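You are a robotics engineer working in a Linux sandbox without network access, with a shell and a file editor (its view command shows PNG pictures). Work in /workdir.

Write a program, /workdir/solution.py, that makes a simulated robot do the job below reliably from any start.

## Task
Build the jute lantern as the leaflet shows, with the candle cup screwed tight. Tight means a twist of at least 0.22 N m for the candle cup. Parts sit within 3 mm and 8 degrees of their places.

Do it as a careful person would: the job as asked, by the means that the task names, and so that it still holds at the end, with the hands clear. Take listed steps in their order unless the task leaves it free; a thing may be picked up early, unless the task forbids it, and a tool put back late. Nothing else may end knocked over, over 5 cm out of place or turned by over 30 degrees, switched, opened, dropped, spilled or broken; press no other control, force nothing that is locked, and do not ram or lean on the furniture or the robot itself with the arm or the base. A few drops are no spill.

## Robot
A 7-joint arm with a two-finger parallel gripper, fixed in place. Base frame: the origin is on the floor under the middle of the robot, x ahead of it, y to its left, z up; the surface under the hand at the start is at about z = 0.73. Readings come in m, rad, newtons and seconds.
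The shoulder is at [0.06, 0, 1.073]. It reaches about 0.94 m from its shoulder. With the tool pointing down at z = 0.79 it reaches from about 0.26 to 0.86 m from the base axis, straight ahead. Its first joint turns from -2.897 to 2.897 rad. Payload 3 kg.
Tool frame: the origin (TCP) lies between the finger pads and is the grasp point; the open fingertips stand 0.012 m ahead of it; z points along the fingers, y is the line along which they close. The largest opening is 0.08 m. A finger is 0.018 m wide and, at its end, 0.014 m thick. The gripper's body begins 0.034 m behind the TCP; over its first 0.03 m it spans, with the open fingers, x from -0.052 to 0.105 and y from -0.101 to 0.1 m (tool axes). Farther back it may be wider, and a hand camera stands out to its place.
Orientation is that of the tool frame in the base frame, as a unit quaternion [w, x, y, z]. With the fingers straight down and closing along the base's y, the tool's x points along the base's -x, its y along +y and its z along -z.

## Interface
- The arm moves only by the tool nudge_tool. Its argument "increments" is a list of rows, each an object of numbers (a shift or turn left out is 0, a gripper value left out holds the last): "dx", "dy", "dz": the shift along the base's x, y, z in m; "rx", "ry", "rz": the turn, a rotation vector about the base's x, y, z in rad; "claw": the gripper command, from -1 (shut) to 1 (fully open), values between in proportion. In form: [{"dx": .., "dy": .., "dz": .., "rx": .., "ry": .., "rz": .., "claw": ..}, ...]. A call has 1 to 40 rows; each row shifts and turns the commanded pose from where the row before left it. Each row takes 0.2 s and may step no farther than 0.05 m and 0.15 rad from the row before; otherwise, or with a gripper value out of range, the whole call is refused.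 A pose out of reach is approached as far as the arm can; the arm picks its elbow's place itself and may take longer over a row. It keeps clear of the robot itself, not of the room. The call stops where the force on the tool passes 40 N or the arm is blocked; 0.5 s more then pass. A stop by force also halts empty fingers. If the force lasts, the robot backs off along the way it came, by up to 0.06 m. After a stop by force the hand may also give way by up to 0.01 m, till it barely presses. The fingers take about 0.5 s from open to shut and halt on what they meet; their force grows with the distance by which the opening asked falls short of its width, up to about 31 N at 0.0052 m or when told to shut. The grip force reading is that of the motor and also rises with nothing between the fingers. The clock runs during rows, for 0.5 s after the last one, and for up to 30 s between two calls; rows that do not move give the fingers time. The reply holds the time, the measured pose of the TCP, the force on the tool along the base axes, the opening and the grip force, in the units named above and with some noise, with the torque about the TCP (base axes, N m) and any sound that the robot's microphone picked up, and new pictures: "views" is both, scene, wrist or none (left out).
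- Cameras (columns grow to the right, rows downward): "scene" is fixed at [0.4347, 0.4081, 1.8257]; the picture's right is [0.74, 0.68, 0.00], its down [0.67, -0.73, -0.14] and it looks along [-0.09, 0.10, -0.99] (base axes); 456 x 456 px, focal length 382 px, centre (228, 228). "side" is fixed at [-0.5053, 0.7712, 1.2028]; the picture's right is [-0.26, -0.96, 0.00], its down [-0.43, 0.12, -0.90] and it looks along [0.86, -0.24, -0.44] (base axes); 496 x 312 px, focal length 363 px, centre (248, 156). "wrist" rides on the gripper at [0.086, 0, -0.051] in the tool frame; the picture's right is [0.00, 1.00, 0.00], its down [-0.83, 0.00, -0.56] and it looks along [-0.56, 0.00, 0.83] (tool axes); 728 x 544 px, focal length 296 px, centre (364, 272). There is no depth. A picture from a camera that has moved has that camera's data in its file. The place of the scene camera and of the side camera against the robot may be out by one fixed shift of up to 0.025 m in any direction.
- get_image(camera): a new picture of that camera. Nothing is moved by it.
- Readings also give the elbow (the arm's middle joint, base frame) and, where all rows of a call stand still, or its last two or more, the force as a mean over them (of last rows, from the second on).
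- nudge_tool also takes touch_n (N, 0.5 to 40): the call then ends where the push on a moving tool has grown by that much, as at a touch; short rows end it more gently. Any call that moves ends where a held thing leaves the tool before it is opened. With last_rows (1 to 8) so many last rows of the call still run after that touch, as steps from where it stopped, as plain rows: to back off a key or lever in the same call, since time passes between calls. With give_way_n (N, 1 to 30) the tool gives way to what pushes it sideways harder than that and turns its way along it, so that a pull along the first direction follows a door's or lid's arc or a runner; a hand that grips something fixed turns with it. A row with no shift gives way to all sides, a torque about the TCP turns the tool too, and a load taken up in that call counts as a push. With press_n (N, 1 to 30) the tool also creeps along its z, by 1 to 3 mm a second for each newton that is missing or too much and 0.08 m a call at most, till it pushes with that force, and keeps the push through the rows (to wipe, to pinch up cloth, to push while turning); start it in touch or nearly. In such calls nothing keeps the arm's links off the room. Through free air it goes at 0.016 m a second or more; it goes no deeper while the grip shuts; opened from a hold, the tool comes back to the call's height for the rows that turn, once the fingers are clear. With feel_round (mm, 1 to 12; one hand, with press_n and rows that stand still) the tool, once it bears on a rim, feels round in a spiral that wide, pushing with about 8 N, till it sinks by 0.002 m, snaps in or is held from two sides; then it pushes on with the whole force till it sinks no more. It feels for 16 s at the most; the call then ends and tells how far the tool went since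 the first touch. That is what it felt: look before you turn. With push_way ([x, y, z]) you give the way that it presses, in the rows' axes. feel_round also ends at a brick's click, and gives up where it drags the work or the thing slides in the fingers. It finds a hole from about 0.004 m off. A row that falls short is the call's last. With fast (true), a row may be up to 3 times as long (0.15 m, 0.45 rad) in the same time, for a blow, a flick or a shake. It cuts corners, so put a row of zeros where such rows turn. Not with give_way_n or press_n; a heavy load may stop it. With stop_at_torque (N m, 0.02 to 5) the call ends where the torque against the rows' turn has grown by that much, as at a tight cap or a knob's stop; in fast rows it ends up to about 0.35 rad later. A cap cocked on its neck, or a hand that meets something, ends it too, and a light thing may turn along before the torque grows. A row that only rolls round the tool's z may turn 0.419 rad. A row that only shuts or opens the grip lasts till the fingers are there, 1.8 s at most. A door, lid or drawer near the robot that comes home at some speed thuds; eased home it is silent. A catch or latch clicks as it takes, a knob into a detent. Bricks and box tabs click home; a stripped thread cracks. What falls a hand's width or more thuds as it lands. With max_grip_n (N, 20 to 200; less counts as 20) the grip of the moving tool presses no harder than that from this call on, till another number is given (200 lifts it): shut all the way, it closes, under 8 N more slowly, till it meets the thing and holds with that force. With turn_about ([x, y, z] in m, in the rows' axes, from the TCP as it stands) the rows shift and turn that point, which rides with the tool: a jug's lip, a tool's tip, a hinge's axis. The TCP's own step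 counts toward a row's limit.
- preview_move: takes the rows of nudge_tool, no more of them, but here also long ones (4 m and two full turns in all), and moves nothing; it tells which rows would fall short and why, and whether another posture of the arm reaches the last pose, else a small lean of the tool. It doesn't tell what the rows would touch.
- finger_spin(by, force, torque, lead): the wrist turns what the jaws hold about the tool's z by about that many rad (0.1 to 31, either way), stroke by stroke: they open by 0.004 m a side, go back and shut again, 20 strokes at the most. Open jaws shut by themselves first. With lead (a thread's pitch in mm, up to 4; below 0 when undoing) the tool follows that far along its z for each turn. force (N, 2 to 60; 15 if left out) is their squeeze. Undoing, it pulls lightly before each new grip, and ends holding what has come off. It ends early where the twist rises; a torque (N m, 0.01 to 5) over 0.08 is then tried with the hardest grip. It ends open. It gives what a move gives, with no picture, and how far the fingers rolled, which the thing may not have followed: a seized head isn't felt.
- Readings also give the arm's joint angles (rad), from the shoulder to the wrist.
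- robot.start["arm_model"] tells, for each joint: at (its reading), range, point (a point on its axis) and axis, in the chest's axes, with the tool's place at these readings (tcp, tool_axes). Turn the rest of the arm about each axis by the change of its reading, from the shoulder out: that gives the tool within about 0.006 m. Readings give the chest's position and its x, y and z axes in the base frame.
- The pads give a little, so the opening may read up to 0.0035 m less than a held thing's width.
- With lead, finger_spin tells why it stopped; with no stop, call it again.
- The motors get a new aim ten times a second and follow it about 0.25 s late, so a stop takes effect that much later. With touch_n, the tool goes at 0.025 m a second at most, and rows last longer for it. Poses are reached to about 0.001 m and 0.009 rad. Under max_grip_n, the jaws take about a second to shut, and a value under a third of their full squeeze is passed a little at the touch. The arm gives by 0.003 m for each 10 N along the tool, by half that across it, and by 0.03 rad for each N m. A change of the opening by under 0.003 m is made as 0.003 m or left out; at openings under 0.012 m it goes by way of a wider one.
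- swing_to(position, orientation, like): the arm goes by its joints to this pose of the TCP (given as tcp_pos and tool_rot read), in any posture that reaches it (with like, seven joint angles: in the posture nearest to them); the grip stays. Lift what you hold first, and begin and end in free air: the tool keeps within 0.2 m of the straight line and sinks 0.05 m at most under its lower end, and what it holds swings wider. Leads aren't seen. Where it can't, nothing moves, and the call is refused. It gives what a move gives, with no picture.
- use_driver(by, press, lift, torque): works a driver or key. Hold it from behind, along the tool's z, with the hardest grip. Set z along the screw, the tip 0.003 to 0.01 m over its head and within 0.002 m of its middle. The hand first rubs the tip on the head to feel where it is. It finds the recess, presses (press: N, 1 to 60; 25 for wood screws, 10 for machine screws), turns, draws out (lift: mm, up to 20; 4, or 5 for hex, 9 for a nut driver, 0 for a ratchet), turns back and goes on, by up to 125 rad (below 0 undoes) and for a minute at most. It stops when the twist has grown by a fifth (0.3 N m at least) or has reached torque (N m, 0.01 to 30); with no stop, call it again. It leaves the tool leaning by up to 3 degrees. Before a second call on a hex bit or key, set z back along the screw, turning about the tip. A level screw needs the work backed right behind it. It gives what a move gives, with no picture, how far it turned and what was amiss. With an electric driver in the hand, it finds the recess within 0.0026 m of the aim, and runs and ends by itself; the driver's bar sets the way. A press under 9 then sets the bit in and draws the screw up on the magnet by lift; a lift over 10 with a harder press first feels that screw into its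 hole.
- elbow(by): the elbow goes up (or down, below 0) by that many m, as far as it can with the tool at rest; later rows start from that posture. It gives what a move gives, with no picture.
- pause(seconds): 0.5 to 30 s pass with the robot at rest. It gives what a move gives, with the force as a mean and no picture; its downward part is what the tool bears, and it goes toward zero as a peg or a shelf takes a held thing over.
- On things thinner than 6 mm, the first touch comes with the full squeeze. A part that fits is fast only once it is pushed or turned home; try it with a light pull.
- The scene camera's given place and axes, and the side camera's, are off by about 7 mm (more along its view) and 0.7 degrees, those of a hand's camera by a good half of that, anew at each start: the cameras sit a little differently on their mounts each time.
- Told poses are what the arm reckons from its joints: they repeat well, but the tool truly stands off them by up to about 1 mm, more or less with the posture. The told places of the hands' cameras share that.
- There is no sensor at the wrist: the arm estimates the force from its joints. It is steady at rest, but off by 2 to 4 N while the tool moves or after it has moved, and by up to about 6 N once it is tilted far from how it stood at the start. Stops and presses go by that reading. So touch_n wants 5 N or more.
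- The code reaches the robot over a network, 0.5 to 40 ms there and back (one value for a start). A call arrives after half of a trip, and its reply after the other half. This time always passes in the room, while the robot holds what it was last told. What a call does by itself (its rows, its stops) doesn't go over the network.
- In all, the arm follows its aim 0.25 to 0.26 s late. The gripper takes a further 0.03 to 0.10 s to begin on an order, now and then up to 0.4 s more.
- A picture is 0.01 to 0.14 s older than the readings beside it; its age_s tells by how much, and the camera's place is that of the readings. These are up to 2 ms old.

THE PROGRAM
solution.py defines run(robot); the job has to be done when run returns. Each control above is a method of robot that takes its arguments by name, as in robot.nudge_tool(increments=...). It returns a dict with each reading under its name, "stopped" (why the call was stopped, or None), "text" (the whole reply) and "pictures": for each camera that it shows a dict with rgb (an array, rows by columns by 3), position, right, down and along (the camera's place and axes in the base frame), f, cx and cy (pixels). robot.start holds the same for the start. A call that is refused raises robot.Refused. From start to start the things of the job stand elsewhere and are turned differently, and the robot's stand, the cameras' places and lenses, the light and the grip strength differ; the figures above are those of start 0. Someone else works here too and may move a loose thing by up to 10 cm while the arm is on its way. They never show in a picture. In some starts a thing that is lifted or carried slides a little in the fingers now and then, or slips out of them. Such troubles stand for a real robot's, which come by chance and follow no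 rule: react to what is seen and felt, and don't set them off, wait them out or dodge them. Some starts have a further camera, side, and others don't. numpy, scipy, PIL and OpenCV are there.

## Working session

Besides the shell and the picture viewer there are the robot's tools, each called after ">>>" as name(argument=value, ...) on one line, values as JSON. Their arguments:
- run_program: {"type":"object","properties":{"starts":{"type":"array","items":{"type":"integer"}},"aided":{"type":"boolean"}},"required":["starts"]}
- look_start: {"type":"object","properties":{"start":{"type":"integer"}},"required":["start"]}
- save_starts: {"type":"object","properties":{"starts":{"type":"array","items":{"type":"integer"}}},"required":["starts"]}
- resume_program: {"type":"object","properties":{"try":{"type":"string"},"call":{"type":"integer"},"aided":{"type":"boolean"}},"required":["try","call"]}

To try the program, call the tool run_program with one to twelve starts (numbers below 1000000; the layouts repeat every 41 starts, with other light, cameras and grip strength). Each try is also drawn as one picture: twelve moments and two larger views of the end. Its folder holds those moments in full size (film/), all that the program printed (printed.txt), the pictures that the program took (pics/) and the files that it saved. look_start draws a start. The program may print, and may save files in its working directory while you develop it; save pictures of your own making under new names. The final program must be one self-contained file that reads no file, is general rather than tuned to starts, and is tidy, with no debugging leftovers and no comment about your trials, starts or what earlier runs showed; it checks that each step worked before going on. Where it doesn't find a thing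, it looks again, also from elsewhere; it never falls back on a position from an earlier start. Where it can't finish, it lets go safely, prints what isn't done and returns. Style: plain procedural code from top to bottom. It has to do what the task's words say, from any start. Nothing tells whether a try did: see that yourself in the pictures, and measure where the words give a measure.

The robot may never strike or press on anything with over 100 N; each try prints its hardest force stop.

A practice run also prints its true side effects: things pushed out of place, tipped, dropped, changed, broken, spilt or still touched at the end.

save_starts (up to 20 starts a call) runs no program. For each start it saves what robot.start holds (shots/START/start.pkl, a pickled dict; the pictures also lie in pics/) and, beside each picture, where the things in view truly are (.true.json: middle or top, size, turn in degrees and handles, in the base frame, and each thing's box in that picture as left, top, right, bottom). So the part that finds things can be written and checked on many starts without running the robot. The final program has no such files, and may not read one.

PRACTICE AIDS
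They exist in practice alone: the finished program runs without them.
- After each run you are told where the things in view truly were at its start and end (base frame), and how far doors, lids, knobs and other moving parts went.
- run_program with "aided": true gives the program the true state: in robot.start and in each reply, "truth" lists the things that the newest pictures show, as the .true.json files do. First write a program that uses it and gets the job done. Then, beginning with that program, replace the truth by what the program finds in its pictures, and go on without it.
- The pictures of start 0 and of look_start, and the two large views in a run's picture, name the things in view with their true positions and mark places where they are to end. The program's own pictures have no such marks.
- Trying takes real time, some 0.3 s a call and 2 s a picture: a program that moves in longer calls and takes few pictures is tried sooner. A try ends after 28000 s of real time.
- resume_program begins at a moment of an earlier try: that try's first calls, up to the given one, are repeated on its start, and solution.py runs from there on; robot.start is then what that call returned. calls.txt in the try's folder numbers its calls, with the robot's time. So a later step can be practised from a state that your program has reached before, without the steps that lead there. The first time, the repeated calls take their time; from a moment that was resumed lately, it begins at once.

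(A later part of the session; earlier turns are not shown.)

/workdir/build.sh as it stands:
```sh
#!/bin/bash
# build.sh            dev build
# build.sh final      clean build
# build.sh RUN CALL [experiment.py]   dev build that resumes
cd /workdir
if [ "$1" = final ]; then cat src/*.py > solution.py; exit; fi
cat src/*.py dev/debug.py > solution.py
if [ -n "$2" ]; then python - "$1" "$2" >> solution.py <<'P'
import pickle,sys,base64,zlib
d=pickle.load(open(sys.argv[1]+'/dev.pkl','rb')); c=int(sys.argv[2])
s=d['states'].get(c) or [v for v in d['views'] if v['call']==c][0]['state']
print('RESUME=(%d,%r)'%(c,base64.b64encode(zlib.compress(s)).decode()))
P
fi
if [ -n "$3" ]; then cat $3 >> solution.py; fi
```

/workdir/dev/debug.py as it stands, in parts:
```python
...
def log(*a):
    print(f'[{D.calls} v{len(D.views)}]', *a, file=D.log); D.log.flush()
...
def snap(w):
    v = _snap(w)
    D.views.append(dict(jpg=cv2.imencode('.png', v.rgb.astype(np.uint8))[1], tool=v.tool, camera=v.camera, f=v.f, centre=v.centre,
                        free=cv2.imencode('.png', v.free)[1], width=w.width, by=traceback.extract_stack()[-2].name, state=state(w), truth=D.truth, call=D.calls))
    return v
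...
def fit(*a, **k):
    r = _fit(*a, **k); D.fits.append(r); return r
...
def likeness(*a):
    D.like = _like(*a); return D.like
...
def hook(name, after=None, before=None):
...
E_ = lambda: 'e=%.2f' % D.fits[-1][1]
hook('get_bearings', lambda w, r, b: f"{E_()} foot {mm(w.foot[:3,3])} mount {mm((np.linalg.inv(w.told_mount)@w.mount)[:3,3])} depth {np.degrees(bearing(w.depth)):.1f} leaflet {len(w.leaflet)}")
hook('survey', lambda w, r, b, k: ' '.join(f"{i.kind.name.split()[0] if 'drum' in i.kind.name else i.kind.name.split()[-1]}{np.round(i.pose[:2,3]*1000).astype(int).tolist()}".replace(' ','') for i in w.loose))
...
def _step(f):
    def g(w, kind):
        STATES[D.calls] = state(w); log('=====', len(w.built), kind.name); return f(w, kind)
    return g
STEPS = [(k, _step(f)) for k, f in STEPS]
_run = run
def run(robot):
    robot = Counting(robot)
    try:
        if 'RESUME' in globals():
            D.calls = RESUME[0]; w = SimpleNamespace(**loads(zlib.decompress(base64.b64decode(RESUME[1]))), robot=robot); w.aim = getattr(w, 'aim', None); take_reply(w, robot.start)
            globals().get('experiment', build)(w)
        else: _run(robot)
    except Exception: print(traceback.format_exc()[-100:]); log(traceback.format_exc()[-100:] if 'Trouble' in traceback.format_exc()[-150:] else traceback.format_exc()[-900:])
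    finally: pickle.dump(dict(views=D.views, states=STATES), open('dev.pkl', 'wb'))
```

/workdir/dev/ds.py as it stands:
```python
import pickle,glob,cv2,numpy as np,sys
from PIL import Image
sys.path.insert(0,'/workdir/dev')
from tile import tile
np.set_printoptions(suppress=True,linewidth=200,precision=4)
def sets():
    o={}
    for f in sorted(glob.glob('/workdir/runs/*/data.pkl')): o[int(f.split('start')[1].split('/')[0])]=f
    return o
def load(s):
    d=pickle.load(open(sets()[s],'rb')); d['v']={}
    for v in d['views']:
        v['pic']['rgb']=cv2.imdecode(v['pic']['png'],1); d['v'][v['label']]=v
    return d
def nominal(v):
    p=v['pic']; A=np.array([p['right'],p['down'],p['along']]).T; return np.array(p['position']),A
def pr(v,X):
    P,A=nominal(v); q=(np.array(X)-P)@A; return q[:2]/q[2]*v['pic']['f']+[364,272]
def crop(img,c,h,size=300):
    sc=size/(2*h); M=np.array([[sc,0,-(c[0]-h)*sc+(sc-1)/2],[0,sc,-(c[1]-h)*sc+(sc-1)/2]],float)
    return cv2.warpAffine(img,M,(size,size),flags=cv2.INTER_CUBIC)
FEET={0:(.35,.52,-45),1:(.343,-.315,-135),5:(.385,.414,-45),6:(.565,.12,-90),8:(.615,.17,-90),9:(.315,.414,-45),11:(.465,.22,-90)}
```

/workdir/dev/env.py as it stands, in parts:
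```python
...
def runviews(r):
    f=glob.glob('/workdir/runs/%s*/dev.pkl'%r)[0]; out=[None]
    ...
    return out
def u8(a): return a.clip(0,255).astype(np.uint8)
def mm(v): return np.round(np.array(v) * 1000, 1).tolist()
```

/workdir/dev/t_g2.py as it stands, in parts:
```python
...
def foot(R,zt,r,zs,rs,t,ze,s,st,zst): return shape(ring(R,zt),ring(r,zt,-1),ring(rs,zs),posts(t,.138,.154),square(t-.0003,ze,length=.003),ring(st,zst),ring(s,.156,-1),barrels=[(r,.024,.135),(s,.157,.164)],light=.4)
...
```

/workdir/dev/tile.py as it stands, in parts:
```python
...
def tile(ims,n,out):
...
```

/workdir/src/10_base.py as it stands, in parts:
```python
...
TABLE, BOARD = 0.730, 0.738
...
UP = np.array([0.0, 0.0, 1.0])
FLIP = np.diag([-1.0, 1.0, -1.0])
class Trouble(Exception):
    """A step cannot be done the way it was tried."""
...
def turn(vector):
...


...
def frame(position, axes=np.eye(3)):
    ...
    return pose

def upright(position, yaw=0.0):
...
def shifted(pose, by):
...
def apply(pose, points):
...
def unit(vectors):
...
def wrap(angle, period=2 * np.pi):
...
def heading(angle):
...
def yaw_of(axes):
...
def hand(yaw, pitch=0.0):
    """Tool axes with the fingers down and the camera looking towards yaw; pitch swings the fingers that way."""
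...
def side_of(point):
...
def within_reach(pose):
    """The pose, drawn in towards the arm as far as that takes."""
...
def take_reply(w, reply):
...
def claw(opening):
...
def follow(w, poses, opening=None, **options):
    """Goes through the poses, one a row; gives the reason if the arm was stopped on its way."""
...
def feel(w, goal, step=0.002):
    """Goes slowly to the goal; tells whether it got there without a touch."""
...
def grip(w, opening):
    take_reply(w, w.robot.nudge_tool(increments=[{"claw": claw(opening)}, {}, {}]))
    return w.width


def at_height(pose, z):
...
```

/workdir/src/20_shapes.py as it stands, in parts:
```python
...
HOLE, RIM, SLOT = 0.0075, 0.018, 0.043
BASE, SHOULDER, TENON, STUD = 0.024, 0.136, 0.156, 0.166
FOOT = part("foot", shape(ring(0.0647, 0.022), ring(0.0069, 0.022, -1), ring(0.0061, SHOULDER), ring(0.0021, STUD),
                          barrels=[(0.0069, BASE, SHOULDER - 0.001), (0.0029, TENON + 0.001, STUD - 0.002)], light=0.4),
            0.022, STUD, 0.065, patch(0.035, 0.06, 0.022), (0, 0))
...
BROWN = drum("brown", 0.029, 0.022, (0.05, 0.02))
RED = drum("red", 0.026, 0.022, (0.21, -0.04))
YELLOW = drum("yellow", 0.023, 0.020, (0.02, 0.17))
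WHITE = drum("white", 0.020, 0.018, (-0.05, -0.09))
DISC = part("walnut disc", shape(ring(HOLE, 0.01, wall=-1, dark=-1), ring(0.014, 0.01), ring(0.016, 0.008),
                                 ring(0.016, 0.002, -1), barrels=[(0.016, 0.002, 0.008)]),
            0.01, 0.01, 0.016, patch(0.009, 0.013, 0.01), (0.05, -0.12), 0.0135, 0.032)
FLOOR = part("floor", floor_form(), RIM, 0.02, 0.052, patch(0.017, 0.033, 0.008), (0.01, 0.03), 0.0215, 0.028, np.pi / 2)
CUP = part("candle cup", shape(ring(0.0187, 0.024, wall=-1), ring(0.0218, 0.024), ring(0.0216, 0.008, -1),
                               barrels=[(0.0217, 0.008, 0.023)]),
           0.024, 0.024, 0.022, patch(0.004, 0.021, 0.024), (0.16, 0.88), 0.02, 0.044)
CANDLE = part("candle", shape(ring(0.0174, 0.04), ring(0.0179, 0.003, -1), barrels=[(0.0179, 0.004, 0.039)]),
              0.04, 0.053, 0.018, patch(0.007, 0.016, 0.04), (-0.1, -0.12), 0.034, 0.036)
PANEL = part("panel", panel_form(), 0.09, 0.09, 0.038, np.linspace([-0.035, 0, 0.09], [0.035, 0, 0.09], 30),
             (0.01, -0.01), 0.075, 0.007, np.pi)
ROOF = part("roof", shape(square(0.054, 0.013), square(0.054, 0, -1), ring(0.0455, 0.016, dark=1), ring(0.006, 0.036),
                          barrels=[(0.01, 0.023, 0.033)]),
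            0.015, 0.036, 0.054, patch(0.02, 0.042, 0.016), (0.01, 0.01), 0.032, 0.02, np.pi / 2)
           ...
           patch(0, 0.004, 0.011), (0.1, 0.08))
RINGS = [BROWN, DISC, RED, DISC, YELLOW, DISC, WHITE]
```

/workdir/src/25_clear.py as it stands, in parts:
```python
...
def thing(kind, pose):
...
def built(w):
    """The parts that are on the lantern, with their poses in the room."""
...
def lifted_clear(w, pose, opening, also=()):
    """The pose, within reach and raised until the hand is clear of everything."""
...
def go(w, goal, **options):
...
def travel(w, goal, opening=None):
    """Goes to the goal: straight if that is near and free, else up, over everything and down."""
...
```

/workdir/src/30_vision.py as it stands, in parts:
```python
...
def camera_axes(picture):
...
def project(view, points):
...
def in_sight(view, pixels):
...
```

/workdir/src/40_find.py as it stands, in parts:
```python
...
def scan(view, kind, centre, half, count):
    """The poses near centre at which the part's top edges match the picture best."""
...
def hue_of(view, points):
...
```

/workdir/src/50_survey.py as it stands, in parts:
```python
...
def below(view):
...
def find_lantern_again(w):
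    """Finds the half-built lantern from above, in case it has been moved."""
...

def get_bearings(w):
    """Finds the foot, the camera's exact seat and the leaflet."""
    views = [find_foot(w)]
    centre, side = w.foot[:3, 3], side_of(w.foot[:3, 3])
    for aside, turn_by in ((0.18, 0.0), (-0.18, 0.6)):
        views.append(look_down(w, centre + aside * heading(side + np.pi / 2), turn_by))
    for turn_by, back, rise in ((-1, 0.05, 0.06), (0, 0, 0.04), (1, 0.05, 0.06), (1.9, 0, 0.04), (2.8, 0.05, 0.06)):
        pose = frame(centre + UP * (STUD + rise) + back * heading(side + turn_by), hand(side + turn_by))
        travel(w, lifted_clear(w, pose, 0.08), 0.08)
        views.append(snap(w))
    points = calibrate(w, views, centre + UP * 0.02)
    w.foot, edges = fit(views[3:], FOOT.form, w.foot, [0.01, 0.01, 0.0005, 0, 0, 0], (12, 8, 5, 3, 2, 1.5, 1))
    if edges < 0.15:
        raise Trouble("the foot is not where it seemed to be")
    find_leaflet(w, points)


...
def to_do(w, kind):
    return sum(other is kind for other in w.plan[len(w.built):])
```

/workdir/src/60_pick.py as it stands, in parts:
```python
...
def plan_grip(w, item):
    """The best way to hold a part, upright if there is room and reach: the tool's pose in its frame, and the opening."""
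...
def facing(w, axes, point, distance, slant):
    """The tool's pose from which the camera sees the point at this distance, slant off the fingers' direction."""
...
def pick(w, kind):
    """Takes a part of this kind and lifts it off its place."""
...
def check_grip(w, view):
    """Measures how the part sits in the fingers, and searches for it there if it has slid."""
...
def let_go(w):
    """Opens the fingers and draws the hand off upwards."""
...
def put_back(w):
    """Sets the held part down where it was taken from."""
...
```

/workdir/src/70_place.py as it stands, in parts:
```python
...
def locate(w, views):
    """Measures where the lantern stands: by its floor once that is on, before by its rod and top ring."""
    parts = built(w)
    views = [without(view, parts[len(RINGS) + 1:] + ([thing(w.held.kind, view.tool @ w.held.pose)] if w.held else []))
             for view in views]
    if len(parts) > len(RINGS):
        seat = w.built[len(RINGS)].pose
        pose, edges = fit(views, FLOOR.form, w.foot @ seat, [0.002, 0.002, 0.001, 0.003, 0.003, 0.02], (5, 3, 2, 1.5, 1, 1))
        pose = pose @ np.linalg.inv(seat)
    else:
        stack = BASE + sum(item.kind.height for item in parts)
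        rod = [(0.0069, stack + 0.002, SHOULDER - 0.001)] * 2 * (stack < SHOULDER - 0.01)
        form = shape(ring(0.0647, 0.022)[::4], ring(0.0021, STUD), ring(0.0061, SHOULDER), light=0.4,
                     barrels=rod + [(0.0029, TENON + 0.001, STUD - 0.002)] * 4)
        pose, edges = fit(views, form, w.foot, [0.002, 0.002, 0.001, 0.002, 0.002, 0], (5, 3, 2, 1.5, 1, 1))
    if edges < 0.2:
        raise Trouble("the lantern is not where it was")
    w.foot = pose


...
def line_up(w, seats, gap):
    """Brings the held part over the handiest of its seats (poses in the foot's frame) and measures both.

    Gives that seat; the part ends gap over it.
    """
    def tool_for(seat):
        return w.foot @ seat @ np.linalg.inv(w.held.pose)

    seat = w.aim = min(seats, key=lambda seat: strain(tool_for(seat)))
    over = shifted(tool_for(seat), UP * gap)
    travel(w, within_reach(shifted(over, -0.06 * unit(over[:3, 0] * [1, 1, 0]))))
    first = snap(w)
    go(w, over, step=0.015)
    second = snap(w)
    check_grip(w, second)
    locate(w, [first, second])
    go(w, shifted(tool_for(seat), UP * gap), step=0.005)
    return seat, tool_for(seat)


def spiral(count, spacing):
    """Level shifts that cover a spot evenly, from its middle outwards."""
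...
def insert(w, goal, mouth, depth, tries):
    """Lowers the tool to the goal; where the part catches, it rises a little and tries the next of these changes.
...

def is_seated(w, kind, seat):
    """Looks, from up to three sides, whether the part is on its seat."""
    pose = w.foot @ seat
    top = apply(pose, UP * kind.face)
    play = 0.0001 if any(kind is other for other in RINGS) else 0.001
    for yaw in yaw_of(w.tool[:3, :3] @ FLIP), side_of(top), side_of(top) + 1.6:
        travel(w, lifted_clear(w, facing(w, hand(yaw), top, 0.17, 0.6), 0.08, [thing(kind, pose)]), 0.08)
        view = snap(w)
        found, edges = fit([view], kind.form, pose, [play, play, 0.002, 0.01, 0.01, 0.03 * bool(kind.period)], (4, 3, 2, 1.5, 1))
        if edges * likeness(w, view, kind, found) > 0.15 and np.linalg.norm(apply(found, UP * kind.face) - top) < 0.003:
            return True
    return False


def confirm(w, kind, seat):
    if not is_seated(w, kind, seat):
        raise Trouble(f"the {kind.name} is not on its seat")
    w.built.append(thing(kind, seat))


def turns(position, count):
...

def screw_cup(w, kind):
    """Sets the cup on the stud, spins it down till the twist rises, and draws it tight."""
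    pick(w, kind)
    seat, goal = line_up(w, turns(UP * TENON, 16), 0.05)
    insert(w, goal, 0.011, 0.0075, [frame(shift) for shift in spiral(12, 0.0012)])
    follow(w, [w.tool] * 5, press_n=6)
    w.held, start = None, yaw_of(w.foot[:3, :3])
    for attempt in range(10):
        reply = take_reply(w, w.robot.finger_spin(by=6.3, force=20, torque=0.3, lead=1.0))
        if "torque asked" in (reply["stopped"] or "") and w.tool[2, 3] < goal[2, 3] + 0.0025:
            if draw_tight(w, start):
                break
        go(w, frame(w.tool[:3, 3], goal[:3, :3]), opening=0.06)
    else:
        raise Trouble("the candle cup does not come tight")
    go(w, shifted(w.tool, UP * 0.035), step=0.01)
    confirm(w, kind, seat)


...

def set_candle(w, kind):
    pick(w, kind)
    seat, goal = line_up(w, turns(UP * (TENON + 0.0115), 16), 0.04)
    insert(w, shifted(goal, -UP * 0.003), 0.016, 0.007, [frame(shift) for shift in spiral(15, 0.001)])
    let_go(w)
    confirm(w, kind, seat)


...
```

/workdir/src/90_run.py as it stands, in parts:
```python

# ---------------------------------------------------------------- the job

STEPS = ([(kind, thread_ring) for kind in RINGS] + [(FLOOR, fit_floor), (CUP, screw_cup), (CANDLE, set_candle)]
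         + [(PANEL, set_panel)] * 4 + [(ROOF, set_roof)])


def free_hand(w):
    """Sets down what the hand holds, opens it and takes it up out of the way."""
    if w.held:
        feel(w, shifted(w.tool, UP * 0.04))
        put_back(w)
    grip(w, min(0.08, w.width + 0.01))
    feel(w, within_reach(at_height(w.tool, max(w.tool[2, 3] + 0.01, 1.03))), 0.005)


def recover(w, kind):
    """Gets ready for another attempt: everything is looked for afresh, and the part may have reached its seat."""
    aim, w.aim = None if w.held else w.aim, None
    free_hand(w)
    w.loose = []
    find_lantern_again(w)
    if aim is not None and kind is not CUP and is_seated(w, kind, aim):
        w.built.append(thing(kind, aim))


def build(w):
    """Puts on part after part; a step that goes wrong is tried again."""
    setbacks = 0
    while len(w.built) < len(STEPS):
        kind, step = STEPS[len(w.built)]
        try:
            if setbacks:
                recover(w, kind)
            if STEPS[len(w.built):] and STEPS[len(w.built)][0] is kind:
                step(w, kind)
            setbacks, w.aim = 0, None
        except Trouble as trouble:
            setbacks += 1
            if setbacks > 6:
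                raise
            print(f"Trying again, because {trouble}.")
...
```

View /workdir/v/a.png

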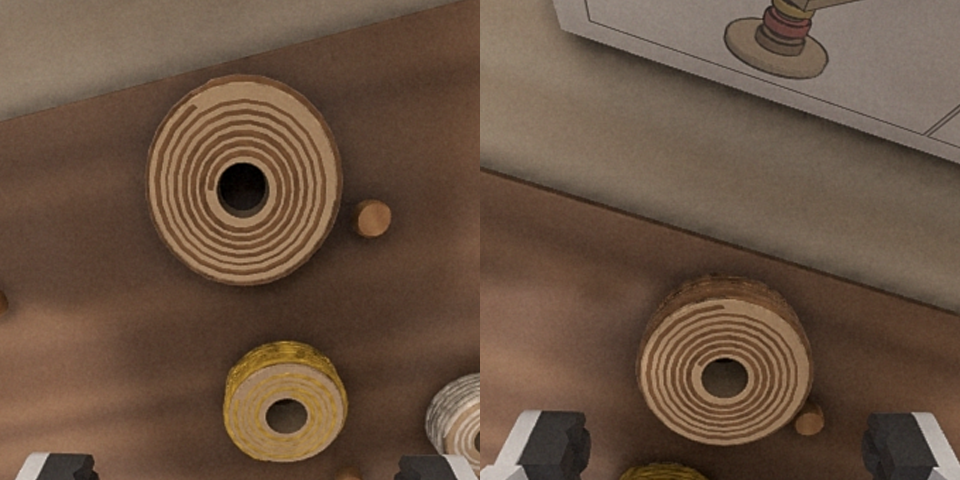

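```bash
cd /workdir && cat > /tmp/a.py <<'E'
exec(open('/workdir/dev/env.py').read())
plan=RINGS+[FLOOR,CUP,CANDLE]+[PANEL]*4+[ROOF]
def seat_of(n):
    k=plan[n]
    if n<7: return upright(UP*(BASE+sum(x.height for x in plan[:n])))
    if k is FLOOR: return upright(UP*SHOULDER)
    if k is CUP: return upright(UP*TENON)
    if k is CANDLE: return upright(UP*(TENON+.0115))
    if k is ROOF: return upright(UP*(SHOULDER+.0875))
    side=(0,2,1,3)[n-10]*np.pi/2
    return upright(heading(side)*SLOT+UP*(SHOULDER+.0055),side+np.pi/2)
def score(w,view,n):
    kind=plan[n]; pose=w.foot@seat_of(n); top=apply(pose,UP*kind.face)
    play = 0.0001 if n<7 else 0.001
    found, edges = fit([view], kind.form, pose, [play, play, 0.002, 0.01, 0.01, 0.03 * bool(kind.period)], (4, 3, 2, 1.5, 1))
    return '%.2f*%.2f/%.1f'%(edges,likeness(w, view, kind, found),1000*np.linalg.norm(apply(found, UP * kind.face) - top))
from collections import defaultdict
P,A=defaultdict(list),defaultdict(list)
for r in ('020','021','022','026_start2','026_start3','026_start7'):
    for v in runviews(r)[1:]:
        if v.by=='is_seated':
            n=len(v.w.built); P[n].append(score(v.w,v,n))
            if n<14: A[n+1].append(score(v.w,v,n+1))
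for n in range(15): print(n,plan[n].name[:6],'P',*P[n],'| A',*A[n])
E
python /tmp/a.py
```

```text
0 brown  P 0.53*0.98/0.2 0.62*0.90/0.8 0.65*0.98/1.5 | A
1 walnut P 0.37*0.19/0.5 0.52*0.96/0.1 0.48*0.30/0.8 0.40*0.85/0.3 0.56*0.90/1.0 | A 0.42*0.01/0.8 0.45*0.00/1.4 0.55*0.02/1.3
2 red dr P 0.56*0.91/0.2 0.69*0.96/0.6 0.63*0.98/0.4 | A 0.19*0.27/0.1 0.19*0.28/0.5 0.25*0.25/0.2 0.27*0.29/0.7 0.35*0.29/1.4
3 walnut P 0.43*0.39/0.6 0.45*0.17/0.5 0.51*0.80/0.6 0.48*0.50/1.7 | A 0.40*0.00/1.2 0.48*0.00/1.1 0.51*0.00/0.3
4 yellow P 0.47*0.97/0.5 0.61*0.94/0.5 0.64*0.98/1.1 | A 0.19*0.03/2.2 0.24*0.03/1.6 0.23*0.08/1.5 0.26*0.02/1.5
5 walnut P 0.46*0.40/0.9 0.43*0.44/1.2 0.57*0.67/1.0 | A 0.24*0.00/0.2 0.35*0.00/0.9 0.38*0.00/0.0
6 white  P 0.58*0.97/1.6 0.60*0.88/0.3 0.73*0.98/1.0 | A 0.18*0.94/0.6 0.17*0.94/0.3 0.21*0.96/0.2
7 floor P 0.81*1.00/2.4 0.90*1.00/1.4 0.88*1.00/0.7 | A 0.06*0.10/0.5 0.08*0.04/0.9 0.10*0.07/0.9
8 candle P 0.75*0.23/1.2 | A 0.16*0.00/0.6 0.18*0.00/0.3 0.22*0.00/0.8
9 candle P 0.42*1.00/2.0 | A 0.28*0.00/0.4
10 panel P 0.43*1.00/1.0 | A 0.16*0.00/1.1
11 panel P 0.49*0.98/1.0 | A 0.14*0.84/0.6
12 panel P 0.52*1.00/0.8 | A 0.12*0.85/0.3
13 panel P 0.56*0.99/0.3 | A 0.10*0.91/1.0
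14 roof P 0.50*1.00/0.6 | A 0.17*0.97/1.9
```

```bash
cd /workdir && python - <<'E'
import re
def sub(f,a,b):
    s=open(f).read(); assert s.count(a)==1,(f,a,s.count(a)); open(f,'w').write(s.replace(a,b))
sub('src/10_base.py','''    take_reply(w, w.robot.nudge_tool(increments=[{"claw": claw(opening)}, {}, {}]))
    return w.width
''','''    """Sets the opening; gives the width at which the fingers come to rest."""
    if take_reply(w, w.robot.nudge_tool(increments=[{"claw": claw(opening)}, {}, {}]))["stopped"]:
        take_reply(w, w.robot.nudge_tool(increments=[{}, {}, {}]))
    return w.width
''')
sub('src/20_shapes.py','''RINGS = [BROWN, DISC, RED, DISC, YELLOW, DISC, WHITE]
''','''RINGS = [BROWN, DISC, RED, DISC, YELLOW, DISC, WHITE]
PARTS = RINGS + [FLOOR, CUP, CANDLE] + [PANEL] * 4 + [ROOF]
''')
sub('src/50_survey.py','w.plan[len(w.built):]','PARTS[len(w.built):]')
f='src/70_place.py'
sub(f,'''        pose, edges = fit(views, FLOOR.form, w.foot @ seat, [0.002, 0.002, 0.001, 0.003, 0.003, 0.02], (5, 3, 2, 1.5, 1, 1))
''','''        pose, edges = max((fit(views, FLOOR.form, w.foot @ upright([0, 0, 0], yaw) @ seat,
                               [0.002, 0.002, 0.001, 0.003, 0.003, 0.02], (5, 3, 2, 1.5, 1, 1))
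                           for yaw in (0, 0.08, -0.08, -0.16, -0.24)), key=lambda entry: entry[1])
''')
sub(f,'''    Gives that seat; the part ends gap over it.
    """''','''    Gives that seat and the tool's pose for it; the part ends gap over it. The floor hides the rod from the
    camera, so with the floor in the hand it is only checked that the lantern still stands where it was measured.
    """''')
sub(f,'''    travel(w, within_reach(shifted(over, -0.06 * unit(over[:3, 0] * [1, 1, 0]))))
    first = snap(w)
    go(w, over, step=0.015)
    second = snap(w)
    check_grip(w, second)
    locate(w, [first, second])
''','''    aside = 0.1 if w.held.kind is FLOOR else 0.06
    travel(w, within_reach(shifted(over, -aside * unit(over[:3, 0] * [1, 1, 0]))))
    first = snap(w)
    go(w, over, step=0.015)
    second = snap(w)
    check_grip(w, second)
    if w.held.kind is not FLOOR:
        locate(w, [first, second])
    elif not shows(w, first, WHITE, built(w)[-1].pose):
        raise Trouble("the lantern is not where it was")
''')
s=open(f).read()
a=s.index('def is_seated'); b=s.index('def confirm')
s=s[:a]+'''def shows(w, view, kind, pose):
    """Whether the picture shows the part within 3 mm of this pose."""
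    play = 0.0002 if any(kind is other for other in RINGS + [CUP]) else 0.001
    found, edges = fit([view], kind.form, pose, [play, play, 0.002, 0.01, 0.01, 0.03 * bool(kind.period)], (4, 3, 2, 1.5, 1))
    return (edges > 0.28 and likeness(w, view, kind, found) > (0.07 if kind is DISC or kind is CUP else 0.5)
            and np.linalg.norm(apply(found, UP * kind.face) - apply(pose, UP * kind.face)) < 0.003)


def is_seated(w, kind, seat):
    """Looks, from up to three sides, whether the part is on its seat."""
    pose = w.foot @ seat
    top = apply(pose, UP * kind.face)
    for yaw in yaw_of(w.tool[:3, :3] @ FLIP), side_of(top), side_of(top) + 1.6:
        travel(w, lifted_clear(w, facing(w, hand(yaw), top, 0.17, 0.6), 0.08, [thing(kind, pose)]), 0.08)
        if shows(w, snap(w), kind, pose):
            return True
    return False


'''+s[b:]
a=s.index('def screw_cup'); b=s.index('def set_candle')
s=s[:a]+'''def set_cup(w, kind):
    """Stands the cup on the start of the stud's thread."""
    pick(w, kind)
    seat, goal = line_up(w, turns(UP * (TENON + 0.0045), 16), 0.045)
    insert(w, shifted(goal, -UP * 0.004), 0.011, 0.007, [frame(shift) for shift in spiral(12, 0.0012)])
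    let_go(w)
    confirm(w, kind, seat)


def straddle_cup(w, turn_by):
    """Brings the open fingers round the cup, upright and centred on the stud."""
    centre = apply(w.foot, UP * (TENON + CUP.grip + 0.002))
    pose = frame(centre, hand(side_of(centre) + turn_by))
    if np.linalg.norm(w.tool[:3, 3] - centre) > 0.01:
        travel(w, shifted(pose, UP * 0.04), 0.06)
        locate(w, [snap(w)])
        pose[:2, 3] = apply(w.foot, UP * TENON)[:2]
    go(w, pose, step=0.012, opening=0.06)


def tighten_cup(w, kind):
    """Spins the cup down its thread until the twist rises, and draws it tight."""
    seat, start = upright(UP * TENON), yaw_of(w.foot[:3, :3])
    for _ in range(9):
        straddle_cup(w, 0.8)
        if take_reply(w, w.robot.finger_spin(by=6.3, force=20, torque=0.3, lead=1.0))["stopped"]:
            go(w, shifted(w.tool, UP * 0.035), step=0.01, opening=0.06)
            if is_seated(w, kind, seat) and draw_tight(w, start):
                w.built[-1].pose = seat
                return
    raise Trouble("the candle cup does not come tight")


def draw_tight(w, start):
    """Turns the cup on until the whole lantern turns with it, which takes well over the twist asked for."""
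    straddle_cup(w, 2.0)
    grip(w, 0.0)
    for _ in range(10):
        locate(w, [snap(w)])
        missing = 0.16 - wrap(start - yaw_of(w.foot[:3, :3]))
        if missing < 0:
            break
        follow(w, [frame(w.tool[:3, 3], turn(-UP * angle) @ w.tool[:3, :3]) for angle in np.arange(0.05, missing + 0.11, 0.05)])
    grip(w, 0.06)
    go(w, shifted(w.tool, UP * 0.035), step=0.01)
    return missing < 0


'''+s[b:]
open(f,'w').write(s)
open('src/90_run.py','w').write('''

# ---------------------------------------------------------------- the job

STEPS = ([("find", FOOT, get_bearings)] + [("thread", kind, thread_ring) for kind in RINGS]
         + [("fit", FLOOR, fit_floor), ("put on", CUP, set_cup), ("tighten", CUP, tighten_cup), ("put in", CANDLE, set_candle)]
         + [("slot in", PANEL, set_panel)] * 4 + [("put on", ROOF, set_roof)])


def free_hand(w):
    """Sets down what the hand holds, opens it and takes it up out of the way."""
    if w.held:
        feel(w, shifted(w.tool, UP * 0.04))
        put_back(w)
    grip(w, min(0.08, w.width + 0.01))
    feel(w, within_reach(at_height(w.tool, max(w.tool[2, 3] + 0.01, 1.03))), 0.005)


def recover(w, kind):
    """Gets ready for another attempt, with everything to be looked for afresh; tells if the part is on its seat."""
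    if w.held:
        w.aim = None
    free_hand(w)
    w.loose = []
    if kind is not FOOT:
        find_lantern_again(w)
    if w.aim is None or not is_seated(w, kind, w.aim):
        return False
    w.built.append(thing(kind, w.aim))
    return True


def see_through(w, kind, step):
    """Does a step, and tries it again if it goes wrong; tells whether it is done."""
    w.aim = None
    for attempt in range(6):
        try:
            if not (attempt and recover(w, kind)):
                step(w, kind)
            return True
        except Trouble as trouble:
            print(f"Setback: {trouble}.")
    return False


def build(w):
    while w.done < len(STEPS) and see_through(w, *STEPS[w.done][1:]):
        w.done += 1


def run(robot):
    w = SimpleNamespace(robot=robot, done=0, held=None, aim=None, built=[], loose=[], fixed=[], mistaken=[],
                        leaflet=np.zeros((0, 3)), foot=frame([0, 0, 0]))
    picture = take_reply(w, robot.start)["pictures"]["wrist"]
    w.mount = w.told_mount = np.linalg.inv(w.tool) @ frame(picture["position"], camera_axes(picture))
    build(w)
    try:
        free_hand(w)
    except Trouble as trouble:
        print(f"The hand is not clear, because {trouble}.")
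    undone = [f"{verb} the {kind.name}" for verb, kind, _ in STEPS[w.done:]]
    print(f"Not done: {', '.join(undone)}." if undone else "The lantern is built.")
''')
sub('src/50_survey.py','def get_bearings(w):','def get_bearings(w, kind):')
sub('src/50_survey.py','fit(views[3:], FOOT.form,','fit(views[3:], kind.form,')
d='dev/debug.py'
sub(d,"hook('get_bearings', lambda w, r, b:","hook('get_bearings', lambda w, r, b, k:")
sub(d,"STEPS = [(k, _step(f)) for k, f in STEPS]","STEPS = [(v, k, _step(globals()[f.__name__])) for v, k, f in STEPS]")
sub(d,"log('=====', len(w.built), kind.name)","log('=====', w.done, kind.name)")
sub(d,"w.aim = getattr(w, 'aim', None);","w.done = getattr(w, 'done', len(w.built) + 1 + (len(w.built) > 8));")
E
cat > /tmp/exp.py <<'E'
def experiment(w):
    while w.done < 12 and see_through(w, *STEPS[w.done][1:]): w.done += 1
E
grep "=====" runs/026_start3/log.txt | tail -12 | head -6; ./build.sh runs/026_start3 390 /tmp/exp.py; python -c "import solution"; rm -f log.txt
```

```text
[231 v58] ===== 5 walnut disc
[259 v64] ===== 6 white drum
[294 v70] ===== 7 floor
[335 v81] ===== 7 floor
[390 v96] ===== 7 floor
[440 v111] ===== 8 candle cup
```

```bash
cd /workdir && grep -c "def tighten_cup\|def shows\|def set_cup" src/70_place.py && grep -c see_through src/90_run.py && ./build.sh && python -c "import solution; print('ok')"; rm -f log.txt; python -m pyflakes solution.py 2>/dev/null | head
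```

```text
3
2
ok
```

>>> run_program(starts=[0,3,4,5], aided=true)

```text
start 0: the program ran to its end; ended at 451 s after 191 calls; force stops 0; side effects: none; picture: runs/027_start0/film.png
truly, at the start (base frame, m): wound drum middle [0.239, 0.776, 0.749], turned 48.0 degrees; walnut disc middle [-0.041, 0.732, 0.743], turned -51.0 degrees; wound drum middle [0.028, 0.759, 0.749], turned 159.0 degrees; walnut disc middle [0.059, 0.654, 0.743], turned -139.0 degrees; wound drum middle [0.181, 0.723, 0.748], turned 85.0 degrees; walnut disc middle [0.122, 0.611, 0.743], turned -121.0 degrees; wound drum middle [0.211, 0.649, 0.747], turned -84.0 degrees; slotted lantern floor middle [0.441, 0.324, 0.748], turned 122.0 degrees; battery candle middle [0.66, 0.203, 0.764], turned 144.0 degrees; wound shade panel middle [0.548, 0.4, 0.783], turned -45.0 degrees; wound shade panel middle [0.583, 0.435, 0.783], turned -45.0 degrees; wound shade panel middle [0.647, 0.301, 0.783], turned -45.0 degrees; wound shade panel middle [0.682, 0.336, 0.783], turned -45.0 degrees; lantern roof middle [0.55, 0.111, 0.755], turned -45.0 degrees; candle cup middle [0.507, 0.237, 0.75], turned -12.0 degrees; shade board middle [0.537, 0.29, 0.739], turned -45.0 degrees
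truly, at the end (base frame, m): wound drum middle [0.238, 0.774, 0.749], turned 45.0 degrees; walnut disc middle [-0.041, 0.732, 0.743], turned -51.0 degrees; wound drum middle [0.028, 0.759, 0.749], turned 159.0 degrees; walnut disc middle [0.059, 0.654, 0.743], turned -139.0 degrees; wound drum middle [0.181, 0.723, 0.748], turned 85.0 degrees; walnut disc middle [0.122, 0.611, 0.743], turned -121.0 degrees; wound drum middle [0.211, 0.649, 0.747], turned -84.0 degrees; slotted lantern floor middle [0.441, 0.324, 0.748], turned 122.0 degrees; battery candle middle [0.66, 0.203, 0.764], turned 144.0 degrees; wound shade panel middle [0.548, 0.4, 0.783], turned -45.0 degrees; wound shade panel middle [0.583, 0.435, 0.783], turned -45.0 degrees; wound shade panel middle [0.647, 0.301, 0.783], turned -45.0 degrees; wound shade panel middle [0.682, 0.336, 0.783], turned -45.0 degrees; lantern roof middle [0.55, 0.111, 0.755], turned -45.0 degrees; candle cup middle [0.507, 0.237, 0.75], turned -12.0 degrees; leaflet middle [0.463, 0.799, 0.863], turned -47.0 degrees
Setback: the fingers did not close on the brown drum.
Setback: the fingers did not close on the brown drum.
Setback: the fingers did not close on the brown drum.
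Setback: the fingers did not close on the brown drum.
Setback: the fingers did not close on the brown drum.
Setback: the fingers did not close on the brown drum.
Not done: thread the brown drum, thread the walnut disc, thread the red drum, thread the walnut disc, thread the yellow drum, thread the walnut disc, thread the white drum, fit the floor, put on the candle cup, tighten the candle cup, put in the candle, slot in the panel, slot in the panel, slot in the panel, slot in the panel, put on the roof.

start 3: the program ran to its end; ended at 1294 s after 655 calls; force stops 0; side effects: none; picture: runs/027_start3/film.png
truly, at the start (base frame, m): wound drum middle [0.283, 0.632, 0.749], turned 68.0 degrees; walnut disc middle [-0.066, 0.667, 0.743], turned 173.0 degrees; wound drum middle [0.023, 0.7, 0.749], turned -43.0 degrees; walnut disc middle [0.13, 0.561, 0.743], turned 4.0 degrees; wound drum middle [0.076, 0.759, 0.748], turned -43.0 degrees; walnut disc middle [0.08, 0.524, 0.743], turned -151.0 degrees; wound drum middle [0.077, 0.639, 0.747], turned 11.0 degrees; slotted lantern floor middle [0.392, 0.219, 0.748], turned 145.0 degrees; battery candle middle [0.612, 0.173, 0.764], turned 83.0 degrees; wound shade panel middle [0.519, 0.35, 0.783], turned -45.0 degrees; wound shade panel middle [0.554, 0.385, 0.783], turned -45.0 degrees; wound shade panel middle [0.617, 0.25, 0.783], turned -45.0 degrees; wound shade panel middle [0.653, 0.285, 0.783], turned -45.0 degrees; lantern roof middle [0.512, 0.099, 0.756], turned -151.0 degrees; candle cup middle [0.476, 0.323, 0.75], turned -29.0 degrees; drum board middle [0.089, 0.638, 0.737], turned -43.0 degrees
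truly, at the end (base frame, m): wound drum middle [0.349, 0.448, 0.765], turned 55.0 degrees; walnut disc middle [0.35, 0.447, 0.843], turned 117.0 degrees; wound drum middle [0.35, 0.449, 0.797], turned -55.0 degrees; walnut disc middle [0.35, 0.448, 0.813], turned 36.0 degrees; wound drum middle [0.349, 0.448, 0.828], turned -82.0 degrees; walnut disc middle [0.35, 0.449, 0.781], turned -140.0 degrees; wound drum middle [0.349, 0.448, 0.857], turned -22.0 degrees; slotted lantern floor middle [0.349, 0.448, 0.876], turned 121.0 degrees; battery candle middle [0.349, 0.449, 0.924], turned 136.0 degrees; wound shade panel middle [0.327, 0.485, 0.917], turned -149.0 degrees; wound shade panel middle [0.371, 0.413, 0.917], turned -149.0 degrees; wound shade panel middle [0.386, 0.47, 0.917], turned -59.0 degrees; wound shade panel middle [0.313, 0.425, 0.917], turned -59.0 degrees; lantern roof middle [0.349, 0.448, 0.97], turned -149.0 degrees; candle cup middle [0.349, 0.448, 0.898], turned 47.0 degrees; lantern foot middle [0.349, 0.448, 0.813], turned -55.0 degrees
Setback: the fingers did not close on the brown drum.
Setback: the fingers did not close on the brown drum.
Setback: the fingers did not close on the brown drum.
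Setback: the fingers did not close on the brown drum.
Setback: the fingers touched something beside the walnut disc.
Setback: the panel does not look right from close by.
The lantern is built.

start 4: the program ran to its end; ended at 799 s after 352 calls; force stops 0; side effects: none; picture: runs/027_start4/film.png
truly, at the start (base frame, m): wound drum middle [0.594, 0.484, 0.749], turned -2.0 degrees; walnut disc middle [0.428, 0.405, 0.743], turned -171.0 degrees; wound drum middle [0.512, 0.475, 0.749], turned 139.0 degrees; walnut disc middle [0.397, 0.609, 0.743], turned -1.0 degrees; wound drum middle [0.485, 0.327, 0.748], turned 15.0 degrees; walnut disc middle [0.377, 0.416, 0.743], turned 175.0 degrees; wound drum middle [0.403, 0.526, 0.747], turned -74.0 degrees; slotted lantern floor middle [0.363, -0.118, 0.748], turned -13.0 degrees; battery candle middle [0.483, -0.089, 0.764], turned -71.0 degrees; wound shade panel middle [0.548, -0.053, 0.783], turned -90.0 degrees; wound shade panel middle [0.598, -0.053, 0.783], turned -90.0 degrees; wound shade panel middle [0.548, -0.193, 0.783], turned -90.0 degrees; wound shade panel middle [0.598, -0.193, 0.783], turned -90.0 degrees; lantern roof middle [0.374, -0.268, 0.756], turned -118.0 degrees; candle cup middle [0.496, -0.273, 0.75], turned 134.0 degrees; shade board middle [0.463, -0.123, 0.739], turned -90.0 degrees
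truly, at the end (base frame, m): wound drum middle [0.515, 0.17, 0.765], turned -2.0 degrees; walnut disc middle [0.515, 0.17, 0.781], turned 143.0 degrees; wound drum middle [0.515, 0.17, 0.797], turned 116.0 degrees; walnut disc middle [0.397, 0.609, 0.743], turned -1.0 degrees; wound drum middle [0.515, 0.169, 0.828], turned -8.0 degrees; walnut disc middle [0.514, 0.17, 0.813], turned 133.0 degrees; wound drum middle [0.403, 0.526, 0.747], turned -74.0 degrees; slotted lantern floor middle [0.363, -0.118, 0.748], turned -13.0 degrees; battery candle middle [0.483, -0.089, 0.764], turned -71.0 degrees; wound shade panel middle [0.548, -0.053, 0.783], turned -90.0 degrees; wound shade panel middle [0.598, -0.053, 0.783], turned -90.0 degrees; wound shade panel middle [0.548, -0.193, 0.783], turned -90.0 degrees; wound shade panel middle [0.598, -0.193, 0.783], turned -90.0 degrees; lantern roof middle [0.374, -0.268, 0.756], turned -118.0 degrees; candle cup middle [0.496, -0.273, 0.75], turned 134.0 degrees; drum board middle [0.484, 0.462, 0.737], turned -91.0 degrees
Setback: the walnut disc is not where it was seen.
Setback: the walnut disc is not where it was seen.
Setback: the hand has no room to take the walnut disc.
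Setback: the hand has no room to take the walnut disc.
Setback: the hand has no room to take the walnut disc.
Setback: the hand has no room to take the walnut disc.
Setback: the hand has no room to take the walnut disc.
Not done: thread the walnut disc, thread the white drum, fit the floor, put on the candle cup, tighten the candle cup, put in the candle, slot in the panel, slot in the panel, slot in the panel, slot in the panel, put on the roof.

start 5: the program ran to its end; ended at 1128 s after 599 calls; force stops 0; side effects: none; picture: runs/027_start5/film.png
truly, at the start (base frame, m): wound drum middle [0.274, 0.525, 0.749], turned 70.0 degrees; walnut disc middle [0.093, 0.529, 0.743], turned 94.0 degrees; wound drum middle [0.097, 0.692, 0.749], turned 74.0 degrees; walnut disc middle [0.158, 0.625, 0.743], turned 130.0 degrees; wound drum middle [0.243, 0.747, 0.746], turned 152.0 degrees; walnut disc middle [0.198, 0.484, 0.743], turned -125.0 degrees; wound drum middle [0.037, 0.57, 0.747], turned 113.0 degrees; slotted lantern floor middle [0.454, 0.16, 0.748], turned -47.0 degrees; battery candle middle [0.493, 0.249, 0.764], turned 36.0 degrees; wound shade panel middle [0.596, 0.279, 0.783], turned -47.0 degrees; wound shade panel middle [0.633, 0.313, 0.783], turned -47.0 degrees; wound shade panel middle [0.692, 0.177, 0.783], turned -47.0 degrees; wound shade panel middle [0.728, 0.211, 0.783], turned -47.0 degrees; lantern roof middle [0.563, 0.043, 0.756], turned -47.0 degrees; candle cup middle [0.609, 0.149, 0.75], turned -19.0 degrees; lantern foot middle [0.385, 0.414, 0.813], turned -45.0 degrees
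truly, at the end (base frame, m): wound drum middle [0.385, 0.414, 0.765], turned 36.0 degrees; walnut disc middle [0.385, 0.414, 0.813], turned -6.0 degrees; wound drum middle [0.385, 0.414, 0.797], turned 66.0 degrees; walnut disc middle [0.385, 0.414, 0.843], turned 97.0 degrees; wound drum middle [0.386, 0.414, 0.828], turned 94.0 degrees; walnut disc middle [0.386, 0.414, 0.781], turned -157.0 degrees; wound drum middle [0.385, 0.413, 0.857], turned 57.0 degrees; slotted lantern floor middle [0.385, 0.414, 0.876], turned -58.0 degrees; battery candle middle [0.385, 0.414, 0.924], turned 68.0 degrees; wound shade panel middle [0.422, 0.436, 0.917], turned -58.0 degrees; wound shade panel middle [0.363, 0.451, 0.917], turned -148.0 degrees; wound shade panel middle [0.349, 0.392, 0.917], turned -58.0 degrees; wound shade panel middle [0.408, 0.377, 0.917], turned -148.0 degrees; lantern roof middle [0.386, 0.414, 0.971], turned 32.0 degrees; candle cup middle [0.385, 0.414, 0.898], turned -61.0 degrees; lantern foot middle [0.385, 0.414, 0.813], turned -56.0 degrees
Setback: the fingers did not close on the yellow drum.
Setback: the panel does not go in.
The lantern is built.
```

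```bash
cd /workdir && cut -c1-170 runs/027_start0/log.txt | sed -n 4,7p; echo; grep -B3 "TROUBLE in pick" runs/027_start3/log.txt | grep -v "survey\|=====\|^--" | cut -c1-170 | tail -9; echo; grep -B3 "TROUBLE in pick" runs/027_start5/log.txt | cut -c1-170; echo; grep -A22 "===== 6" runs/027_start4/log.txt | cut -c1-220 | head -16; grep survey runs/027_start4/log.txt | head -3 | cut -c1-330
```

```text
[32 v12] survey floor[442,324] roof[550,113] cup[507,236] red[28,759] yellow[180,723] candle[660,203] white[211,649] brown[239,776] panel[647,300] panel[549,399] panel[68
[37 v14] examine brown drum e=0.72 at [239.3, 775.6, 737.5] lean 0.0 err [0.3, -0.4, -0.5] yaw 0.0 pitch 11 open 0.074 wrist 2.0 room 14.800000190734863
[41 v14]   stop stopped in row 3: the held thing left the tool; the commande [0.2384, 0.774, 0.7604] [1.7, 1.7, 0.9] 0.0498
[43 v14] TROUBLE in pick the fingers did not close on the brown drum last fit 0.72

[124 v35] examine brown drum e=0.78 at [280.7, 631.9, 737.7] lean 0.0 err [-0.3, -0.1, -0.3] yaw 0.0 pitch 0 open 0.074 wrist -0.2 room 12.100000381469727
[128 v35]   stop stopped in row 3: the held thing left the tool; the commande [0.281, 0.6321, 0.7597] [0.4, 2.2, -0.8] 0.0499
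[130 v35] TROUBLE in pick the fingers did not close on the brown drum last fit 0.78
[181 v48] examine walnut disc e=0.61 at [80.2, 523.9, 738.2] lean 0.0 err [0.2, -0.1, 0.2] yaw 0.0 pitch 0 open 0.048 wrist 0.5 room 13.100000381469727
[184 v48]   stop  [0.0798, 0.5244, 0.7571] [-0.6, 0.8, 0.8] 0.0481
[184 v48] TROUBLE in pick the fingers touched something beside the walnut disc last fit 0.61
[579 v141] is_seated True panel views 1 like 0.98 e=0.55 off [-0.3, 0.2, 0.6] err [-0.5, 0.5, -1.2] yaw 0.2 t=1157 real=1927
[584 v143] TROUBLE in examine the panel does not look right from close by last fit 0.15
[584 v143] TROUBLE in pick the panel does not look right from close by last fit 0.15

[143 v36] is_seated True walnut disc views 1 like 0.98 e=0.57 off [0.3, -0.0, 0.5] err [-0.7, -0.7, 0.1] yaw -0.0 t=239 real=277
[143 v36] ===== 5 yellow drum
[149 v38] examine yellow drum e=0.72 at [241.1, 745.4, 737.0] lean 16.3 err [0.1, 0.3, 0.6] yaw 0.0 pitch 0 open 0.062 wrist 0.2 room -5.5
[154 v38] TROUBLE in pick the fingers did not close on the yellow drum last fit 0.72

[200 v48] ===== 6 walnut disc
[213 v51] swing_to  None [0.4814, 0.5469, 1.0794] None [ 1.15  0.31 -0.21  1.71 -0.25  0.89 -2.18]
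[227 v55] swing_to  None [0.4458, -0.1448, 1.0802] None [-0.36 -0.19 -0.    2.22 -0.    1.47 -0.  ]
[232 v57] survey floor[363,-118] roof[374,-269] cup[496,-273] candle[483,-88] white[403,526] panel[548,-193] panel[548,-53] panel[599,-52] panel[599,-193] disc[702,95]
[235 v58] TROUBLE in examine the walnut disc is not where it was seen last fit 0.07
[235 v58] TROUBLE in pick the walnut disc is not where it was seen last fit 0.07
[240 v59] find_lantern_again [515.1, 170.3, 730.0]
[240 v59] ===== 6 walnut disc
[252 v63] survey floor[363,-118] roof[374,-268] cup[496,-273] candle[483,-89] white[403,526] panel[549,-193] panel[547,-53] panel[598,-193] panel[594,-194] disc[728,276]
[252 v63] TROUBLE in examine the hand has no room to take the walnut disc last fit 0.8
[252 v63] TROUBLE in pick the hand has no room to take the walnut disc last fit 0.8
[257 v64] find_lantern_again [515.1, 170.2, 730.0]
[257 v64] ===== 6 walnut disc
[284 v73] survey floor[363,-118] roof[374,-269] cup[496,-273] candle[483,-89] white[403,526] panel[548,-193] panel[548,-52] panel[599,-53] panel[599,-193] disc[727,276]
[284 v73] TROUBLE in examine the hand has no room to take the walnut disc last fit 0.3
[284 v73] TROUBLE in pick the hand has no room to take the walnut disc last fit 0.3
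[32 v12] survey floor[363,-118] roof[375,-268] cup[496,-273] red[512,474] yellow[485,326] candle[483,-89] white[403,526] brown[595,485] panel[548,-193] panel[549,-53] panel[598,-193] panel[594,-193] disc[397,609] disc[428,405] disc[377,416]
[81 v24] survey floor[363,-118] roof[374,-269] cup[496,-273] red[512,475] yellow[485,326] candle[483,-89] white[403,526] panel[548,-193] panel[549,-53] panel[598,-193] panel[600,-53] disc[428,405] disc[377,416]
[232 v57] survey floor[363,-118] roof[374,-269] cup[496,-273] candle[483,-88] white[403,526] panel[548,-193] panel[548,-53] panel[599,-52] panel[599,-193] disc[702,95]
```

```bash
cd /workdir && grep -h "\] pick" runs/027*/log.txt | sed 's/.*width/width/; s/inhand.*//' | sort -k2 -n | awk '$2>35 && $4<15' | tr '\n' ';'; ls dev; grep -n "give" notes* 2>/dev/null | head
```

```text
width 35.9 f 10.9 ;width 36.5 f 7.9 ;width 41.8 f 7.3 ;width 42.0 f 5.3 ;width 42.1 f 10.0 ;width 47.4 f 8.1 ;width 47.6 f 8.7 ;width 48.5 f 7.4 ;width 52.9 f 7.2 ;width 53.7 f 6.9 ;width 53.9 f 8.0 ;collect.py
debug.py
ds.py
env.py
feet.pkl
geo.py
lib.py
lib2.py
mounts.pkl
t_cal.py
t_col.py
t_f2.py
t_find.py
t_foot.py
t_g2.py
t_leaf.py
t_m.py
t_peg.py
t_ten.py
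t_v.py
tile.py
vis.py
zoom.py
```

```bash
cd /workdir && cat > /tmp/a.py <<'E'
exec(open('/workdir/dev/env.py').read())
V=runviews('027_start4')
P=np.array([.397,.609,BOARD]); ims=[]
for i,v in enumerate(V):
    if v and v.by=='look_down' and i<60 and np.hypot(*(below(v)-P)[:2])<.3:
        w=v.w
        if not hasattr(w,'hue'): continue
        c=scan(v,DISC,below(v)+UP*.008,.25,40); r=[k for k,p in enumerate(c) if np.hypot(*(p[:2,3]-P[:2]))<.005]
        p,e=fit([v],DISC.form,upright(P),[0.003, 0.003, 0.001, 0.03, 0.03, 0],(2,1.5,1))
        print(i,mm(below(v)-P)[:2],'rank',r,'e %.2f like %.2f'%(e,likeness(w,v,DISC,p)),(hue_of(v,apply(p,DISC.paint))-w.hue).round(2),in_sight(v,project(v,apply(p,DISC.form.edges[:,0]))).mean().round(2))
        ims.append(crop(u8(v.rgb),project(v,P),40,200))
tile(ims[:10],5,'v/a.png')
E
python /tmp/a.py; sed -n '/^\[[0-9]* v1[3-9]\|^\[[0-9]* v2[0-4]/p' runs/027_start4/log.txt | grep TROUBLE | cut -c1-150
cat > /tmp/exp.py <<'E'
def experiment(w):
    item=next(i for i in w.loose if i.kind is BROWN); item.pose=upright([.239,.776,.738]); kind=BROWN
    hold,opening=plan_grip(w,item); goal=item.pose@hold
    go(w, shifted(goal, UP * 0.02), step=0.01); go(w,goal,step=.003)
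    def show(n): log(n, w.reply['stopped'] and w.reply['stopped'][:45], mm(w.width), w.reply['finger_force'], mm(w.tool[:3,3]), w.reply['force'])
    for o in (.064,.060,.056,.052,.048,.044,.040):
        grip(w,o); show(o)
        if o in (.056,.052,.044): snap(w)
    grip(w,.074); show('open'); snap(w)
    for o in (.052,.074,.046,.074,0.0):
        grip(w,o); show(o); snap(w)
    grip(w,.074); snap(w)
    go(w, shifted(goal, UP * 0.06), step=0.01)
    for o in (.060,.052,.046): grip(w,o); show(('free',o))
E
./build.sh runs/027_start0 37 /tmp/exp.py
```

```text
2 [37.5, -289.1] rank [] e 0.33 like 0.09 [0.17 0.  ] 1.0
11 [118.5, -219.2] rank [2] e 0.82 like 0.20 [ 0.16 -0.01] 1.0
12 [148.7, -55.6] rank [1] e 0.78 like 1.00 [ 0.06 -0.13] 1.0
23 [117.0, -218.1] rank [2] e 0.82 like 0.19 [ 0.16 -0.01] 1.0
24 [147.9, -54.4] rank [1] e 0.80 like 1.00 [ 0.06 -0.13] 1.0
51 [117.1, -219.0] rank [0] e 0.80 like 0.19 [ 0.16 -0.01] 1.0
52 [146.6, -54.2] rank [0] e 0.80 like 1.00 [ 0.06 -0.13] 1.0
53 [225.9, -126.2] rank [0] e 0.83 like 0.78 [ 0.11 -0.07] 1.0
54 [0.6, -162.8] rank [0] e 0.70 like 0.18 [ 0.16 -0.01] 1.0
[63 v19] TROUBLE in examine the walnut disc is not where it was seen last fit 0.05
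[63 v19] TROUBLE in pick the walnut disc is not where it was seen last fit 0.05
```

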